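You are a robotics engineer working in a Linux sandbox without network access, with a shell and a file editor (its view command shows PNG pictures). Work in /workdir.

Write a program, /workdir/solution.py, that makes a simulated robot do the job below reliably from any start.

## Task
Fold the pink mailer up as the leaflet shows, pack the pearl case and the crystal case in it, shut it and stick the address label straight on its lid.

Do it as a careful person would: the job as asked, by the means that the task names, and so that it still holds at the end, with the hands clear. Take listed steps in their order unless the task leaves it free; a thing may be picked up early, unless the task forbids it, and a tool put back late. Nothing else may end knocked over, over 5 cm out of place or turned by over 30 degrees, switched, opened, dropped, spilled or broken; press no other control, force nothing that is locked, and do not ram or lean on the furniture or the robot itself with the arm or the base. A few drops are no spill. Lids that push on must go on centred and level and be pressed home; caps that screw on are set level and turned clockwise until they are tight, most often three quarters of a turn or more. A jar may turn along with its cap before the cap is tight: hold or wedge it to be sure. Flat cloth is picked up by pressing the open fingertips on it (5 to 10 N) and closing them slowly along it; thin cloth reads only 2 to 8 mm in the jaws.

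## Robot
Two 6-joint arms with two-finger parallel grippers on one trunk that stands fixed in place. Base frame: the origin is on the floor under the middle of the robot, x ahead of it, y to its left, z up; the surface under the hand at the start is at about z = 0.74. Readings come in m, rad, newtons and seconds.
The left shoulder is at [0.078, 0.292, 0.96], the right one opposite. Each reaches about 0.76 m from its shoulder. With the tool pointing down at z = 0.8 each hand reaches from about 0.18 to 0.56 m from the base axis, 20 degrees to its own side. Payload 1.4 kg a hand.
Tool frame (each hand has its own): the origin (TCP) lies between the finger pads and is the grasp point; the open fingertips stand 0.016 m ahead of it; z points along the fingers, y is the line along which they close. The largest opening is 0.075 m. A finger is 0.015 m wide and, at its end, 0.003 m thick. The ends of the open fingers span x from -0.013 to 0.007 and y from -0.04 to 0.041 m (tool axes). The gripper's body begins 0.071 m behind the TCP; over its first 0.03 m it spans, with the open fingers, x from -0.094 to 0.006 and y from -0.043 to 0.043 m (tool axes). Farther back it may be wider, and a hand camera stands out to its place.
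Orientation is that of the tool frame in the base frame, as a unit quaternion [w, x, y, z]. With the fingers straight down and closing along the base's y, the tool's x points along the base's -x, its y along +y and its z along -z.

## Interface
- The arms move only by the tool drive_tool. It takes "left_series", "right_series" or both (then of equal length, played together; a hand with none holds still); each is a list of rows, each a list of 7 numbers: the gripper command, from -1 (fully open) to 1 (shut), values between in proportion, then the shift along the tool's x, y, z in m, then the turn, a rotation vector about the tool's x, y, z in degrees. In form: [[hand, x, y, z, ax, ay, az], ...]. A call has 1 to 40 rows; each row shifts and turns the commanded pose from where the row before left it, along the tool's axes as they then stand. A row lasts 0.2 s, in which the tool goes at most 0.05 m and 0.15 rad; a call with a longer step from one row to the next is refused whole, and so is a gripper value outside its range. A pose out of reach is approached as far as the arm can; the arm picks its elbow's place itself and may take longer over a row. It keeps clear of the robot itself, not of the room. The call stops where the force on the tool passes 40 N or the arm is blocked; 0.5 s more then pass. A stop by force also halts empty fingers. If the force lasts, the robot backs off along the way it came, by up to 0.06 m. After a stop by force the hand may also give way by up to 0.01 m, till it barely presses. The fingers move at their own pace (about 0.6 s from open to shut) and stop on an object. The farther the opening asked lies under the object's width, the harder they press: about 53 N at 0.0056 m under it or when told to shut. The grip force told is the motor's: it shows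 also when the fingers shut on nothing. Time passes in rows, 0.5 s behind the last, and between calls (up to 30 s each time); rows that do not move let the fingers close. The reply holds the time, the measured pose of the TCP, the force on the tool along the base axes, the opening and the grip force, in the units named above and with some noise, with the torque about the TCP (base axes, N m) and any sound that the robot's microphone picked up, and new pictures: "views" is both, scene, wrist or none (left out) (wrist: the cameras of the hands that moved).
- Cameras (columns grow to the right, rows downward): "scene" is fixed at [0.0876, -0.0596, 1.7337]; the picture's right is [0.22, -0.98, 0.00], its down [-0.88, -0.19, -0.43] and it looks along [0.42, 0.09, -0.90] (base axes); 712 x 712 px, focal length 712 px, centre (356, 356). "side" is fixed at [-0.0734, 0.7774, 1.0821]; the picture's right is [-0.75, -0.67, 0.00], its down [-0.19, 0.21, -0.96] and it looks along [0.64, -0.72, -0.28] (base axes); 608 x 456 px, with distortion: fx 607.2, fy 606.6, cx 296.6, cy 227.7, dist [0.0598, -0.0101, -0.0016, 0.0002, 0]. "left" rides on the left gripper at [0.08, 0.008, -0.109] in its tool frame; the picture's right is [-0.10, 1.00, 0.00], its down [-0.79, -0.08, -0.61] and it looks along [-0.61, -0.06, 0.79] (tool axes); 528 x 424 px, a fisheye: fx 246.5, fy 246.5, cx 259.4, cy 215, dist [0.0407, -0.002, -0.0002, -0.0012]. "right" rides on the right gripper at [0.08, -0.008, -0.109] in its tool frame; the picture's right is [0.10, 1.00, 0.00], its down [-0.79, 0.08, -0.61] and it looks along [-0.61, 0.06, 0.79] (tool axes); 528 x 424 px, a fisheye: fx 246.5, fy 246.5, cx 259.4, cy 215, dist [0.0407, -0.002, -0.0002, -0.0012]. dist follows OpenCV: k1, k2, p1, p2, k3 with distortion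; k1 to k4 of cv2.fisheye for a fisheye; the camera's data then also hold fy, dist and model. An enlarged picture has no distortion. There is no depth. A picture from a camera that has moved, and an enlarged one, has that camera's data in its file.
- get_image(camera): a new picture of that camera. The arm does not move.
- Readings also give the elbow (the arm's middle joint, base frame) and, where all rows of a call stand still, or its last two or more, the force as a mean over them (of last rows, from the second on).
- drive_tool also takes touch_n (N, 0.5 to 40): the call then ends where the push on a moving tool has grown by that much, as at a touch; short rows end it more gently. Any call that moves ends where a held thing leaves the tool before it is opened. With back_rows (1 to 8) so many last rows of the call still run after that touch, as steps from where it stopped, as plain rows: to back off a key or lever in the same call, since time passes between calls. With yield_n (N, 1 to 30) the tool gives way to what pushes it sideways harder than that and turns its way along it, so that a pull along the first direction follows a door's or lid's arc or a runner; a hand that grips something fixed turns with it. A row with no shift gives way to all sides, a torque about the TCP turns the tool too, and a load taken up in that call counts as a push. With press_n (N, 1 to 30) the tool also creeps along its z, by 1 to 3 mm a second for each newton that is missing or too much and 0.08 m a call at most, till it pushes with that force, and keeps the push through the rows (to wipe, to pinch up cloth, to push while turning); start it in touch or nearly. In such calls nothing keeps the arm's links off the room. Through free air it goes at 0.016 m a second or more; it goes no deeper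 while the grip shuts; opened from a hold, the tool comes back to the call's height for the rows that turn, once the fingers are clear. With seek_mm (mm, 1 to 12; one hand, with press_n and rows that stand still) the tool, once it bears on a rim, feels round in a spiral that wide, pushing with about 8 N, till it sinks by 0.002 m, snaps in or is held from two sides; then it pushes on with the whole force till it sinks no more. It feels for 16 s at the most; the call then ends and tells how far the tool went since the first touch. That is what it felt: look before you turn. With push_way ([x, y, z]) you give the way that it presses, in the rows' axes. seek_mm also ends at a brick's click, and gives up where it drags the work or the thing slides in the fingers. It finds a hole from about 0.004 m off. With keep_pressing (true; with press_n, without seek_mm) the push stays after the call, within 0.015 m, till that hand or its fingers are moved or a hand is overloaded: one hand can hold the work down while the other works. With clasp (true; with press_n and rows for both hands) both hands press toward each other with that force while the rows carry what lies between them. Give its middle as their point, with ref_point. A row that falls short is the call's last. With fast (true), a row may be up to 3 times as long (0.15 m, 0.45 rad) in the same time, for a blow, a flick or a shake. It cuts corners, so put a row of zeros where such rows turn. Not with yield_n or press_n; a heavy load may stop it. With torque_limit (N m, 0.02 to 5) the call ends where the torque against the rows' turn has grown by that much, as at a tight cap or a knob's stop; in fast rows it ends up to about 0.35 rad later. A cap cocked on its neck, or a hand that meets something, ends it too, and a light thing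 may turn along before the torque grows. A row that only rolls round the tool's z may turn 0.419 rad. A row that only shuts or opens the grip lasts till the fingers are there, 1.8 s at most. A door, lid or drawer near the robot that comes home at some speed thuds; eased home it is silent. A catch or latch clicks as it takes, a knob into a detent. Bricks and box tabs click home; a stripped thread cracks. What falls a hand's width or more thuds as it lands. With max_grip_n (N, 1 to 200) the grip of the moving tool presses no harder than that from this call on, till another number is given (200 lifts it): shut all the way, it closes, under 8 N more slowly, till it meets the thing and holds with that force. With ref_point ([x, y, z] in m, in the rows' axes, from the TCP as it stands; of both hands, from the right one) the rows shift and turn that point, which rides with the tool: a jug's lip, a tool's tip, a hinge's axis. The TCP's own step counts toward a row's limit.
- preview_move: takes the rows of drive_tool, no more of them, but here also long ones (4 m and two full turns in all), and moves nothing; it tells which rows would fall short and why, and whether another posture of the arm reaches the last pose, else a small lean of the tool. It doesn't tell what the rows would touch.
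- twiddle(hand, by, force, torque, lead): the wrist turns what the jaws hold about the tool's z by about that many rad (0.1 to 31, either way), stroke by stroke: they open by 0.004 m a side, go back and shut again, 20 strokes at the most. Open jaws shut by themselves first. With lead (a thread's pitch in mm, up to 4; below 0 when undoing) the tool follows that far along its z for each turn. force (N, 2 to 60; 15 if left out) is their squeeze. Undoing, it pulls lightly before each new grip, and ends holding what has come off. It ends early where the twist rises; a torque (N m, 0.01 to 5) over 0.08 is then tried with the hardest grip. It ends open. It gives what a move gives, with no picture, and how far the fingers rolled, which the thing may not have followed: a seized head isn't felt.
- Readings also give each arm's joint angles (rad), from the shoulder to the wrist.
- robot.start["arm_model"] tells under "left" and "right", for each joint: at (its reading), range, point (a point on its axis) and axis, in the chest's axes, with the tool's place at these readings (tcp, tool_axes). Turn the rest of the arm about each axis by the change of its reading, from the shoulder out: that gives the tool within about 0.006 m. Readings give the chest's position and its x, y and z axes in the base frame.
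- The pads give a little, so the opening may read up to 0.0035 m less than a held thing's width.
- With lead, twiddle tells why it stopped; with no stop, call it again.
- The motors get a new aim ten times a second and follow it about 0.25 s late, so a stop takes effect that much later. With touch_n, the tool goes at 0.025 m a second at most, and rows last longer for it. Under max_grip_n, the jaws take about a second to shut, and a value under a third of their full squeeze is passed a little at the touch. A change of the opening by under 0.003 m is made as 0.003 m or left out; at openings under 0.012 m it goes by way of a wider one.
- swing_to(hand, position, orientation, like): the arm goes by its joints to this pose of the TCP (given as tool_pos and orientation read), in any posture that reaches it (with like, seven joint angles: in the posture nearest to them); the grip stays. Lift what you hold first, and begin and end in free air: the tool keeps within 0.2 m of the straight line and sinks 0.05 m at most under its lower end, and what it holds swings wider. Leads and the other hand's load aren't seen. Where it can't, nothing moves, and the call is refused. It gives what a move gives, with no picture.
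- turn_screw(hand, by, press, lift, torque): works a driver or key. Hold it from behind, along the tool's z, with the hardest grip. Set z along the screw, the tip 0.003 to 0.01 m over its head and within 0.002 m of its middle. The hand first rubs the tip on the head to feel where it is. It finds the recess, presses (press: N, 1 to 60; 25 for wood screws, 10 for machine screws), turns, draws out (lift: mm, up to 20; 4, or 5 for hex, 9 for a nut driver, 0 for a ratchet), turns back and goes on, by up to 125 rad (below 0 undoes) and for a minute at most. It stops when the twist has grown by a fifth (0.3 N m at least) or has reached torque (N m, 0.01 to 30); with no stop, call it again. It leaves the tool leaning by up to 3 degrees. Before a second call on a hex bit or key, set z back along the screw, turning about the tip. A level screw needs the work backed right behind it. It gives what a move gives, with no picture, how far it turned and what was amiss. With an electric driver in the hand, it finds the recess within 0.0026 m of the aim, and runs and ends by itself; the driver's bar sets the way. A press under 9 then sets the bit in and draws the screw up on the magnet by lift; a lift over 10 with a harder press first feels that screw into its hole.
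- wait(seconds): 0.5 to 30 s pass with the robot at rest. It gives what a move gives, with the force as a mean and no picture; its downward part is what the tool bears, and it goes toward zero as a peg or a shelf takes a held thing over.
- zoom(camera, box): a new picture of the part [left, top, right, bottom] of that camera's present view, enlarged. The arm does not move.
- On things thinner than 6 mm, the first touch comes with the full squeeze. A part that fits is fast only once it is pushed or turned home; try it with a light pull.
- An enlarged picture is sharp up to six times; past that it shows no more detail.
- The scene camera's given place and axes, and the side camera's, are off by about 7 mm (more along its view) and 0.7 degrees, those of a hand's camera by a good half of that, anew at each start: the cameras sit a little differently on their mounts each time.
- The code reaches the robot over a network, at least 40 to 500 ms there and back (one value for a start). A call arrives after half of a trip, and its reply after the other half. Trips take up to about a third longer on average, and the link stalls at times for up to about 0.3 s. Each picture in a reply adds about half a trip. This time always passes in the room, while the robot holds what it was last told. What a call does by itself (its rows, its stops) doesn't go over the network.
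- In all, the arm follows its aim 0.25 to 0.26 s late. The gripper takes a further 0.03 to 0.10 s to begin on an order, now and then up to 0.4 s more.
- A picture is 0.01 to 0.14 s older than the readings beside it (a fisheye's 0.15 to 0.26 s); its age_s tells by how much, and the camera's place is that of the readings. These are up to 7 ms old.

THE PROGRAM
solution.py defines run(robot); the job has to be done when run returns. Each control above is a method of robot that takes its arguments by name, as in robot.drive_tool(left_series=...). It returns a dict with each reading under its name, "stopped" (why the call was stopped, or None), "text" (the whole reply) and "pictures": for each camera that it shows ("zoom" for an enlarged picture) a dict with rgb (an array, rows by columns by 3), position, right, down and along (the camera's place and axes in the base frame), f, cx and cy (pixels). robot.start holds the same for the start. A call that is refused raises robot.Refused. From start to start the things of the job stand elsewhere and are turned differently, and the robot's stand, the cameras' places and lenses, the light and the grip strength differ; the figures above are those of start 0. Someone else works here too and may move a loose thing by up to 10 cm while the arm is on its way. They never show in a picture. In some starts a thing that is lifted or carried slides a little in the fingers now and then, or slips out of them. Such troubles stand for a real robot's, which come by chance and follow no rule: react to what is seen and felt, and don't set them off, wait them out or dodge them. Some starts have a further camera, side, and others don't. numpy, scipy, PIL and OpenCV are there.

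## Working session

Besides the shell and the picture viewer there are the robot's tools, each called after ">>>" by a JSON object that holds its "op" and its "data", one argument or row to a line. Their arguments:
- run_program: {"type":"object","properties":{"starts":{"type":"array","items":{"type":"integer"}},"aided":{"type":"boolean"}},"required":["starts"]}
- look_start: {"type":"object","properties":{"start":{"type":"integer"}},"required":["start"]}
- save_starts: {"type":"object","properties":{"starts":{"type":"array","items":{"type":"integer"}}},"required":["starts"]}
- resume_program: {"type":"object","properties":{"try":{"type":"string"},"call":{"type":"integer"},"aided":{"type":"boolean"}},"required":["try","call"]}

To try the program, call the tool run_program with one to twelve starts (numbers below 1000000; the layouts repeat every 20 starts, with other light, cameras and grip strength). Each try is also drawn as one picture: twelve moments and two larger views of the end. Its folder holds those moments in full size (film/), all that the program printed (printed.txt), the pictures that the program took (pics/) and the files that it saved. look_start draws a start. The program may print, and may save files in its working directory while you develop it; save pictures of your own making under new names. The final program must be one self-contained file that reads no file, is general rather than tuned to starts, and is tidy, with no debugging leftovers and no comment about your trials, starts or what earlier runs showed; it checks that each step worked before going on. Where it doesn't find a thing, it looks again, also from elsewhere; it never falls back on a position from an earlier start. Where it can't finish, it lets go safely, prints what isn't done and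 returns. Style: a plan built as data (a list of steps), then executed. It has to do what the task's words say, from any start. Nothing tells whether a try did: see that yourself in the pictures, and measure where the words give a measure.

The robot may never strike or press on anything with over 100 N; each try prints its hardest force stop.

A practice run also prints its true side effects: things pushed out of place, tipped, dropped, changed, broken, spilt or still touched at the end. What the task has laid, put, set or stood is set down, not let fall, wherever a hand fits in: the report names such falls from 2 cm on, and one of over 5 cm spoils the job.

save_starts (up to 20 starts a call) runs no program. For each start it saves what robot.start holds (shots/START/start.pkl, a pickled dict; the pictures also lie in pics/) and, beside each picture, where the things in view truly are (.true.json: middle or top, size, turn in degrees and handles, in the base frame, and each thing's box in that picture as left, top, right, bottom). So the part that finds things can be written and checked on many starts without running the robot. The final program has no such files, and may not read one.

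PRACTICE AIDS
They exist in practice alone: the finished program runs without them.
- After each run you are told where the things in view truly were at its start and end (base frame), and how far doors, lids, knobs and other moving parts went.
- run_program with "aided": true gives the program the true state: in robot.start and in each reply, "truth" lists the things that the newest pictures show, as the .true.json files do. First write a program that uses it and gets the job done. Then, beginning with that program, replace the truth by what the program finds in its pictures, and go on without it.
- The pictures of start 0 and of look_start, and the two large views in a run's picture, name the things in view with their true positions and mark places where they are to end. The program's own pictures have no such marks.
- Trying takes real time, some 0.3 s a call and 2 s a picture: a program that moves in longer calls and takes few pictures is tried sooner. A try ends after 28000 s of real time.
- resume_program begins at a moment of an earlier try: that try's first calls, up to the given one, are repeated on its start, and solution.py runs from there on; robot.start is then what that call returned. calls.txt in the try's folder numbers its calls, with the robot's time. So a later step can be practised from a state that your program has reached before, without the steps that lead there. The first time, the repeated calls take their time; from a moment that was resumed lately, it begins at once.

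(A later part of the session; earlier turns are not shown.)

```bash
cd /workdir; ls dev; wc -l dev/*.py; cat dev/bld dev/dry dev/lg dev/mont
```

```text
a_core.py
an1.py
an10.py
an2.py
an3.py
an4.py
an5.py
an6.py
an7.py
an8.py
an9.py
b_rig.py
bld
c_flat.py
cal.pkl
clr.py
d_cal.py
dry
e1.py
e2.py
e3.py
e4.py
e_card.py
lg
lib0.py
mk
mont
off.py
p_job.py
rect.py
s15.pkl
t_beam.py
t_find.py
t_fr.py
t_kin.py
t_lay.py
t_lean.py
t_reach.py
t_tip.py
vis0.py
x1.py
x2.py
x3.py
x4.py
x5.py
x6.py
x7.py
x8.py
x9.py
y_dev.py
   224 dev/a_core.py
    44 dev/an1.py
    11 dev/an10.py
    26 dev/an2.py
    28 dev/an3.py
    16 dev/an4.py
    45 dev/an5.py
    66 dev/an6.py
     5 dev/an7.py
    26 dev/an8.py
    22 dev/an9.py
   134 dev/b_rig.py
   130 dev/c_flat.py
    47 dev/clr.py
   131 dev/d_cal.py
    22 dev/e1.py
    15 dev/e2.py
    38 dev/e3.py
    13 dev/e4.py
    46 dev/e_card.py
    92 dev/lib0.py
     7 dev/off.py
    27 dev/p_job.py
    19 dev/rect.py
    15 dev/t_beam.py
     6 dev/t_find.py
    15 dev/t_fr.py
     9 dev/t_kin.py
    18 dev/t_lay.py
    12 dev/t_lean.py
     4 dev/t_reach.py
     8 dev/t_tip.py
    84 dev/vis0.py
    15 dev/x1.py
    27 dev/x2.py
    29 dev/x3.py
    36 dev/x4.py
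    16 dev/x5.py
    22 dev/x6.py
    36 dev/x7.py
    48 dev/x8.py
    63 dev/x9.py
    66 dev/y_dev.py
  1763 total
#!/usr/bin/env python3
"""bld [-r RUN STEP] [-s STOP] extra.py ... : build dev solution from parts ([a-x]_*.py) + extras; prints the resume call"""
import sys,glob,os,pickle,base64,zlib,py_compile,re
os.chdir('/workdir/dev'); a=sys.argv[1:]; res='None'; stop=99
while a and a[0] in('-r','-s'):
    if a[0]=='-r':
        run=glob.glob('/workdir/runs/'+a[1]+'*')[0]; raw=open(f'{run}/ck_{int(a[2]):02d}.pkl','rb').read(); res=repr(base64.b64encode(zlib.compress(raw)).decode())
        print('resume: try',os.path.basename(run),'call',pickle.loads(raw)[2]); a=a[3:]
    else: stop=int(a[1]); a=a[2:]
parts=[f for f in sorted(glob.glob('[a-s]_*.py'))]
src=''.join(open(f).read() for f in parts+['y_dev.py']+a)+f'\nSTOP={stop}\nRESUME={res}\n'
compile(src,'solution.py','exec'); open('/workdir/solution.py','w').write(src); print('built',len(src))
#!/usr/bin/env python3
"""dry [layout]: run solution.py (built with -r) against a mock robot that tracks perfectly"""
import sys,os,pickle,copy,json,glob,numpy as np,zlib,base64
from scipy.spatial.transform import Rotation as Ro
os.makedirs('/tmp/dry',exist_ok=True); os.chdir('/tmp/dry'); os.system('rm -f /tmp/dry/*')
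G={'__name__':'sol'}; exec(compile(open('/workdir/solution.py').read(),'solution.py','exec'),G)
L=int(sys.argv[1]) if len(sys.argv)>1 else 15
S=pickle.load(open(f'/workdir/shots/{L}/start.pkl','rb'))
class M:
    class Refused(Exception): pass
    def __init__(s):
        s.start=dict(S); s.r={k:v for k,v in S.items() if k!='pictures'}
        if G['RESUME']: s.r.update(pickle.loads(zlib.decompress(base64.b64decode(G['RESUME'])))[0]['rig']['reading'])
        s.r['truth']=[dict(name='pink mailer',centre=[0.27,0.02,0.74],yaw=-90,tilt=0)]
    def rep(s,**k): return dict(s.r,text='',stopped=None,**k)
    def drive_tool(s,**k):
        for h in('left','right'):
            if h+'_series' not in k: continue
            w,x,y,z=s.r[h+'_orientation']; R=Ro.from_quat([x,y,z,w]).as_matrix(); p=np.array(s.r[h+'_tool_pos'])
            assert len(k[h+'_series'])<=40
            for row in k[h+'_series']:
                assert np.linalg.norm(row[1:4])<=0.05 and np.linalg.norm(row[4:])<=8.59,row
                p=p+R@row[1:4]; R=R@Ro.from_rotvec(row[4:],degrees=True).as_matrix()
            x,y,z,w=Ro.from_matrix(R).as_quat(); s.r[h+'_orientation']=[w,x,y,z]; s.r[h+'_tool_pos']=list(p); s.r[h+'_finger_gap']=(1-row[0])*0.0375
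        return s.rep(pictures={})
    def get_image(s,camera): return s.rep(pictures={camera:S['pictures'][camera]})
    def zoom(s,camera,box): return s.rep(pictures={'zoom':S['pictures'][camera]})
    def wait(s,seconds): return s.rep()
    def preview_move(s,**k): return s.rep()
G['DRY']=True
G['run'](M()); t=open('log.txt').read(); print(t[t.index('Traceback'):][-900:] if 'Traceback' in t else 'dry ok'); 
#!/bin/bash
# lg [RUN] : print log of newest (or named) run
d=$( [ -n "$1" ] && ls -d /workdir/runs/$1* | head -1 || ls -dt /workdir/runs/* | head -1); echo $d; cut -c1-${W:-230} $d/log.txt
#!/usr/bin/env python3
"""mont RUN cols size n1 n2 ... : montage of pictures by call number (RUN '-' = newest) -> view/m.png"""
import sys,glob,cv2,numpy as np,os
run=sys.argv[1]
run=sorted(glob.glob('/workdir/runs/*'),key=os.path.getmtime)[-1] if run=='-' else glob.glob('/workdir/runs/'+run+'*')[0]
cols,size=int(sys.argv[2]),int(sys.argv[3]); fs=[]
for a in sys.argv[4:]:
    fs+=sorted(glob.glob(f'{run}/pics/{int(a):03d}_*.png') if a.isdigit() else (glob.glob(f'{run}/pics/*{a}*.png') or glob.glob(f'{run}/{a}*.png') or glob.glob(f'{run}/{a}*.jpg')))
ims=[]
for f in fs:
    im=cv2.imread(f); k=size/im.shape[1]; im=cv2.resize(im,None,fx=k,fy=k,interpolation=cv2.INTER_AREA)
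    im=im[:,:size]
    cv2.putText(im,os.path.basename(f)[:-4],(3,14),0,0.45,(0,255,255),1); ims.append(im)
rows=[]
for i in range(0,len(ims),cols):
    r=ims[i:i+cols]; H=max(x.shape[0] for x in r); R=np.zeros((H,size*cols,3),np.uint8)
    for j,x in enumerate(r): R[:x.shape[0],j*size:j*size+x.shape[1]]=x
    rows.append(R)
cv2.imwrite('/workdir/view/m.png',np.vstack(rows)); print(run,len(ims))
```

```bash
cd /workdir/dev; cat a_core.py b_rig.py
```

```text
"""Fold the pink mailer, pack the two cases in it, shut it and label it."""
from collections import namedtuple

import cv2
import numpy as np
from scipy.optimize import least_squares
from scipy.spatial.transform import Rotation

HANDS = ('left', 'right')
TABLE = 0.74
UP = np.array([0.0, 0.0, 1.0])
DOWN = np.diag([-1.0, 1.0, -1.0])
TIP = np.array([0.001, 0.0, 0.016])         # middle of the fingers' ends, tool frame
OPENING = 0.075
GIVE = (0.017, 0.04, 0.085, 0.137)          # sag of shoulder, elbow and wrist joints, rad per m of the hand's overhang
SERVO = 1 / np.array([300, 300, 300, 16, 16, 10])                   # how far a joint's reading gives, rad per N m
FLEX = np.array([0.0017, 0.0017, 0.004, 0.0085, 0.0137, 0.0137])    # and how far it gives unread


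class Trouble(Exception):
    """A step that could not be done."""


# ---------------------------------------------------------------- small geometry

def rot(vector):
    return cv2.Rodrigues(np.asarray(vector, float))[0]


def rotvec(matrix):
    return Rotation.from_matrix(matrix).as_rotvec()


def turn(axis, degrees):
    return rot(np.radians(degrees) * np.asarray(axis, float))


def unit(vector):
    vector = np.asarray(vector, float)
    return vector / (np.linalg.norm(vector, axis=-1, keepdims=True) + 1e-12)


def heading(degrees):
    return np.array([np.cos(np.radians(degrees)), np.sin(np.radians(degrees)), 0.0])


def wrap(degrees, period=360.0):
    return (degrees + period / 2) % period - period / 2


def stance(body, tilt=0.0, lean=0.0):
    """Fingers down with the gripper's body toward `body`, then its back end tilted toward `lean`."""
    return turn(heading(lean + 90), tilt) @ turn(UP, body) @ DOWN


def orthonormal(matrix):
    u, _, v = np.linalg.svd(matrix)
    return u @ v


# ---------------------------------------------------------------- arms

class Arm:
    """Closed-form kinematics of one arm, with the joint offsets found by calibration.

    A posture is (azimuth, upper arm's slope, forearm's slope, wrist's slope, side tilt, roll).
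    """

    def __init__(self, model, chest):
        used = [0, 1, 3, 4, 5, 6]
        points = np.array(model['point'])[used] + chest
        axes = unit(np.array(model['axis'])[used])
        tool = orthonormal(np.array(model['tool_axes']).T)
        tcp = np.array(model['tcp']) + chest
        self.foot = np.r_[points[0, :2], points[1, 2]]
        wrist = points[5] + axes[5] * ((points[4] - points[5]) @ axes[5])
        self.lengths = np.linalg.norm(np.diff([self.foot, *points[1:4], wrist], axis=0), axis=1)
        self.hand = tool.T @ (tcp + tool @ TIP - wrist)
        self.home = self.posture(tcp + tool @ TIP, tool)
        across = heading(np.degrees(self.home[0]) + 90)
        pitch = -np.sign(axes[1:4] @ across)
        slopes = np.diag([np.sign(axes[0, 2]), 0, 0, 0, 0, np.sign(axes[5] @ tool[:, 2])])
        slopes[1:4, 1:4] = np.tril(np.ones((3, 3))) * pitch
        tilted = turn(axes[4], 1.0) @ tool
        slopes[4, 4] = np.sign(self.posture(wrist + tilted @ self.hand, tilted)[4] - self.home[4])
        self.to_joints = np.linalg.inv(slopes)
        self.at = np.array(model['at'])[used]
        self.range = np.array(model['range'])[used]
        self.offsets, self.lean = np.zeros(6), np.eye(3)
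        self.stated = self.mount = None     # the hand camera's place and axes in the tool frame: as given, as found

    def chain(self, posture):
        """Shoulder, elbow, wrist joint, wrist centre, fingertip, and the tool's axes."""
        g = np.asarray(posture, float)
        c, s = np.cos(g)[..., None], np.sin(g)[..., None]
        out = np.concatenate([c[..., 0, :], s[..., 0, :], 0 * c[..., 0, :]], -1)
        across = np.cross(UP, out)
        points = [self.foot + self.lengths[0] * out]
        for i in (1, 2, 3):
            along = c[..., i, :] * out + s[..., i, :] * UP
            points.append(points[-1] + self.lengths[i] * along)
        z = c[..., 4, :] * along + s[..., 4, :] * across
        x0 = s[..., 3, :] * out - c[..., 3, :] * UP
        x = c[..., 5, :] * x0 + s[..., 5, :] * np.cross(z, x0)
        axes = np.stack([x, np.cross(z, x), z], -1)
        return points + [points[-1] + axes @ self.hand], axes

    def pose(self, posture):
        points, axes = self.chain(posture)
        return points[-1], axes

    def posture(self, tip, axes):
        """The posture for a fingertip pose; NaN where the arm is too short."""
        wrist = tip - axes @ self.hand - self.foot
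        out = unit(wrist * [1, 1, 0])
        z = axes[..., 2]
        slope = np.arctan2(z[..., 2], (z * out).sum(-1))
        tilt = np.arcsin(np.clip((z * np.cross(UP, out)).sum(-1), -1, 1))
        x0 = np.sin(slope)[..., None] * out - np.cos(slope)[..., None] * UP
        roll = np.arctan2((axes[..., 0] * np.cross(z, x0)).sum(-1), (axes[..., 0] * x0).sum(-1))
        r0, upper, fore, link = self.lengths
        r = (wrist * out).sum(-1) - r0 - link * np.cos(slope)
        h = wrist[..., 2] - link * np.sin(slope)
        d = np.hypot(r, h)
        with np.errstate(invalid='ignore'):
            first = np.arctan2(h, r) + np.arccos((upper ** 2 + d ** 2 - fore ** 2) / (2 * upper * d))
            second = np.arctan2(h, r) - np.arccos((fore ** 2 + d ** 2 - upper ** 2) / (2 * fore * d))
        return np.stack([np.arctan2(out[..., 1], out[..., 0]), first, second, slope, tilt, roll], -1)

    def margin(self, tip, axes):
        """How far (rad) the joints are from their ends at this true pose; negative if out of reach."""
        joints = self.at + (self.read_at(tip, axes) - self.home) @ self.to_joints.T
        room = np.minimum(joints - self.range[:, 0], self.range[:, 1] - joints)
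        return np.nan_to_num(room, nan=-1.0).min(-1)

    def error(self, posture):
        """How far the true posture is from the one read: the offsets, and the sag under the hand's weight."""
        points, axes = self.chain(posture)
        centre = points[-1] + axes @ [-0.01, 0, -0.11]
        out = unit((points[0] - self.foot) * [1, 1, 0])
        pitch = np.cumsum([-give * ((centre - points[i]) * out).sum(-1) for i, give in enumerate(GIVE[:3])], 0)
        side = GIVE[3] * np.cross(centre - points[3], -UP) * np.cross(unit(points[3] - points[2]), np.cross(UP, out))
        return self.offsets + np.stack([0 * pitch[0], *pitch, side.sum(-1), 0 * pitch[0]], -1)

    def pose_at(self, posture):
        """The true fingertip pose when this posture is read."""
        tip, axes = self.pose(posture + self.error(posture))
        return self.foot + (tip - self.foot) @ self.lean.T, self.lean @ axes

    def read_at(self, tip, axes):
        """The posture that is read at this true fingertip pose."""
        posture = self.posture(self.foot + (tip - self.foot) @ self.lean, self.lean.T @ axes)
        return posture - self.error(posture - self.error(posture))

    def give(self, posture, push, softness):
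        """How far the posture gives when the fingertip pushes with this force and torque."""
        (tip, axes), (tips, turned) = self.pose(posture), self.pose(posture + 1e-5 * np.eye(6))
        slopes = np.c_[tips - tip, rotvec(turned @ axes.T)] / 1e-5
        to_posture = np.linalg.inv(self.to_joints)
        return to_posture @ (softness * (to_posture.T @ slopes @ push))

    def true(self, tip, axes):
        return self.pose_at(self.posture(tip, axes))

    def tool_under(self, view):
        """The fingertip pose that was read when this hand's camera took the view."""
        axes = view.axes @ self.stated[1].T
        return view.position - axes @ self.stated[0], axes

    def correct(self, view):
        """Put this hand's view where the camera truly was."""
        tip, axes = self.true(*self.tool_under(view))
        view.position, view.axes = tip + axes @ self.mount[0], axes @ self.mount[1]
        return view


# ---------------------------------------------------------------- cameras

class View:
    """A picture with its camera's pose and lens."""

    def __init__(self, picture):
        self.rgb = picture['rgb']
        self.position = np.array(picture['position'], float)
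        self.axes = orthonormal(np.array([picture['right'], picture['down'], picture['along']], float).T)
        self.focal = np.array([picture['f'], picture.get('fy', picture['f'])], float)
        self.centre = np.array([picture['cx'], picture['cy']], float)
        self.model = picture.get('model')
        self.dist = picture.get('dist')

    def lens(self, local):
        """Pixels of points that are given in the camera's frame."""
        if self.model == 'fisheye':
            radius = np.hypot(local[..., 0], local[..., 1])
            angle = np.arctan2(radius, local[..., 2])
            bent = angle * (1 + sum(k * angle ** (2 * i + 2) for i, k in enumerate(self.dist)))
            flat = local[..., :2] * (bent / np.maximum(radius, 1e-9))[..., None]
        else:
            flat = local[..., :2] / np.maximum(local[..., 2:], 1e-3)
            if self.model:
                k1, k2, p1, p2, k3 = self.dist
                a, b = flat[..., 0], flat[..., 1]
                r2 = np.minimum(a * a + b * b, 1.5)
                gain = 1 + k1 * r2 + k2 * r2 ** 2 + k3 * r2 ** 3
                flat = np.stack([a * gain + 2 * p1 * a * b + p2 * (r2 + 2 * a * a),
                                 b * gain + p1 * (r2 + 2 * b * b) + 2 * p2 * a * b], -1)
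        return flat * self.focal + self.centre

    def project(self, points):
        return self.lens((np.asarray(points) - self.position) @ self.axes)

    def sample(self, image, pixels):
        flat = np.clip(pixels - 0.5, -9, 9999).astype(np.float32)
        return cv2.remap(image, flat[..., 0], flat[..., 1], cv2.INTER_LINEAR, borderValue=0)

    def inside(self, pixels, border=4):
        size = np.array(self.rgb.shape[1::-1])
        return ((pixels > border) & (pixels < size - border)).all(-1)

    def plan(self, centre, half, pixel, height):
        """The picture as seen from straight above on a level plane; rows go along x, columns along y."""
        steps = np.arange(-half, half + pixel / 2, pixel)
        grid = np.stack(np.broadcast_arrays(centre[0] + steps[:, None], centre[1] + steps[None], height), -1)
        return self.sample(self.rgb, self.project(grid)), grid


# ---------------------------------------------------------------- moving the arms

Aim = namedtuple('Aim', 'tip axes gap push', defaults=(None,) * 4)
FREE = np.zeros(6)


def push(force, lever=(0, 0, 0)):
    """Force and torque at the fingertips' middle for a force that acts this far from it."""
    return np.r_[force, np.cross(lever, force)]


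class Rig:
    """Moves the fingertips through true poses and keeps track of the commands."""

    def __init__(self, robot):
        self.robot = robot
        self.reading = {}
        self.note(robot.start)
        chest = np.array([0.0, 0.0, robot.start['chest position'][2]])
        self.arms = {h: Arm(robot.start['arm_model'][h], chest) for h in HANDS}
        self.aim, self.command, self.trim = {}, {}, {}
        for h, arm in self.arms.items():
            view, (tip, axes) = View(robot.start['pictures'][h]), self.read(h)
            arm.stated = arm.mount = (axes.T @ (view.position - tip), axes.T @ view.axes)
            self.restart(h, self.gap(h))

    def note(self, reply):
        self.reading.update({k: v for k, v in reply.items() if k != 'pictures'})
        return reply

    def restart(self, hand, gap):
        """Take the hand's present pose as its aim, as the robot does after a stop."""
        self.command[hand], self.trim[hand] = self.read(hand), np.zeros(6)
        self.aim[hand] = Aim(*self.where(hand), gap, FREE)

    def read(self, hand):
        w, x, y, z = self.reading[hand + '_orientation']
        axes = Rotation.from_quat([x, y, z, w]).as_matrix()
        return np.array(self.reading[hand + '_tool_pos']) + axes @ TIP, axes

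    def where(self, hand):
        return self.arms[hand].true(*self.read(hand))

    def gap(self, hand):
        return self.reading[hand + '_finger_gap']

    def force(self, hand):
        return np.array(self.reading[hand + '_ft_force'])

    def sweep(self, frames, step, swing):
        """One aim a row for each hand that the frames name."""
        hands = [h for h in HANDS if any(h in frame for frame in frames)]
        now = {h: self.aim[h] for h in hands}
        tracks = {h: [] for h in hands}
        for frame in frames:
            goals = {h: Aim(*(old if new is None else new for old, new in zip(now[h], Aim(*frame.get(h, ())))))
                     for h in hands}
            legs = {h: (goal.tip - now[h].tip, rotvec(goal.axes @ now[h].axes.T), goal.push - now[h].push)
                    for h, goal in goals.items()}
            count = int(np.ceil(max([frame.get('rows', 1)] + [
                np.linalg.norm(part) / most - 1e-6
                for leg in legs.values() for part, most in zip(leg, (frame.get('step', step), swing, 6.0))])))
            for h, (shift, spin, rise) in legs.items():
                tracks[h] += [Aim(now[h].tip + shift * t, rot(spin * t) @ now[h].axes, goals[h].gap, now[h].push + rise * t)
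                              for t in np.arange(1, count + 1) / count]
            now = goals
        return tracks

    def play(self, frames, step=0.03, swing=0.11, rest=0, **options):
        """Run key frames, each {hand: Aim}; what is None or left out stays as it is. Returns why it stopped early."""
        tracks = self.sweep(list(frames) + ([{'rows': rest}] if rest else []), step, swing)
        for h, track in tracks.items():
            if self.arms[h].margin(np.array([t.tip for t in track]), np.array([t.axes for t in track])).min() < 0.004:
                raise Trouble(f'a pose lies out of the {h} arm\'s reach')
        for first in range(0, len(next(iter(tracks.values()))), 40):
            series = {h + '_series': self.rows(h, track[first:first + 40]) for h, track in tracks.items()}
            reply = self.note(self.robot.drive_tool(**series, **options))
            for h in tracks:
                if reply['stopped'] or h + ' hand out of reach' in reply['text']:
                    self.restart(h, self.aim[h].gap)
            if reply['stopped'] or 'approached as far as' in reply['text']:
                return reply['stopped'] or 'fell short'
        return None

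    def settle(self, *hands, within=0.0006):
        """Make up for what the joints' friction leaves of the last move."""
        for _ in range(3):
            off = [h for h in hands if np.linalg.norm(self.where(h)[0] - self.aim[h].tip) > within]
            if not off:
                return
            for h in off:
                arm = self.arms[h]
                lag = arm.read_at(*self.aim[h][:2]) - arm.posture(*self.read(h))
                self.trim[h] = np.clip(self.trim[h] + lag, -0.04, 0.04)
            self.play([{h: Aim() for h in off}], rest=2)

    def arc(self, hand, tip, axes):
        """Poses on the way to a pose when all joints turn evenly."""
        arm = self.arms[hand]
        begin, end = arm.posture(*self.aim[hand][:2]), arm.posture(np.asarray(tip, float), axes)
        if np.isnan(end).any():
            raise Trouble(f'a pose lies out of the {hand} arm\'s reach')
        count = int(np.abs(end - begin).max() / 0.09) + 1
        return list(zip(*arm.pose(begin + np.linspace(0, 1, count + 1)[1:, None] * (end - begin))))

    def travel(self, goals, rest=0):
        """Swing hands through free air to their aims."""
        ways = {h: [Aim(*pose, Aim(*goal).gap, FREE) for pose in self.arc(h, *goal[:2])] for h, goal in goals.items()}
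        frames = [{h: way[i] for h, way in ways.items() if i < len(way)} for i in range(max(map(len, ways.values())))]
        self.trim.update({h: np.zeros(6) for h in goals})
        stop = self.play(frames, step=0.04, swing=0.12, rest=rest)
        if stop:
            raise Trouble(f'a hand was held up on its way: {stop}')

    def rows(self, hand, track):
        arm, rows = self.arms[hand], []
        for aim in track:
            posture = arm.read_at(aim.tip, aim.axes)
            tip, axes = arm.pose(posture + self.trim[hand] + arm.give(posture, aim.push, SERVO + FLEX))
            old_tip, old_axes = self.command[hand]
            shift = old_axes.T @ (tip - axes @ TIP - old_tip + old_axes @ TIP)
            grip = np.clip(1 - 2 * aim.gap / OPENING, -1, 1)
            rows.append([float(v) for v in (grip, *shift, *np.degrees(rotvec(old_axes.T @ axes)))])
            self.command[hand], self.aim[hand] = (tip, axes), aim
        return rows

    def picture(self, camera):
        return View(self.robot.get_image(camera=camera)['pictures'][camera])

    def enlarge(self, camera, pixel, half):
        box = [int(round(v)) for v in (*(pixel - half), *(pixel + half))]
        return View(self.robot.zoom(camera=camera, box=box)['pictures']['zoom'])
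```

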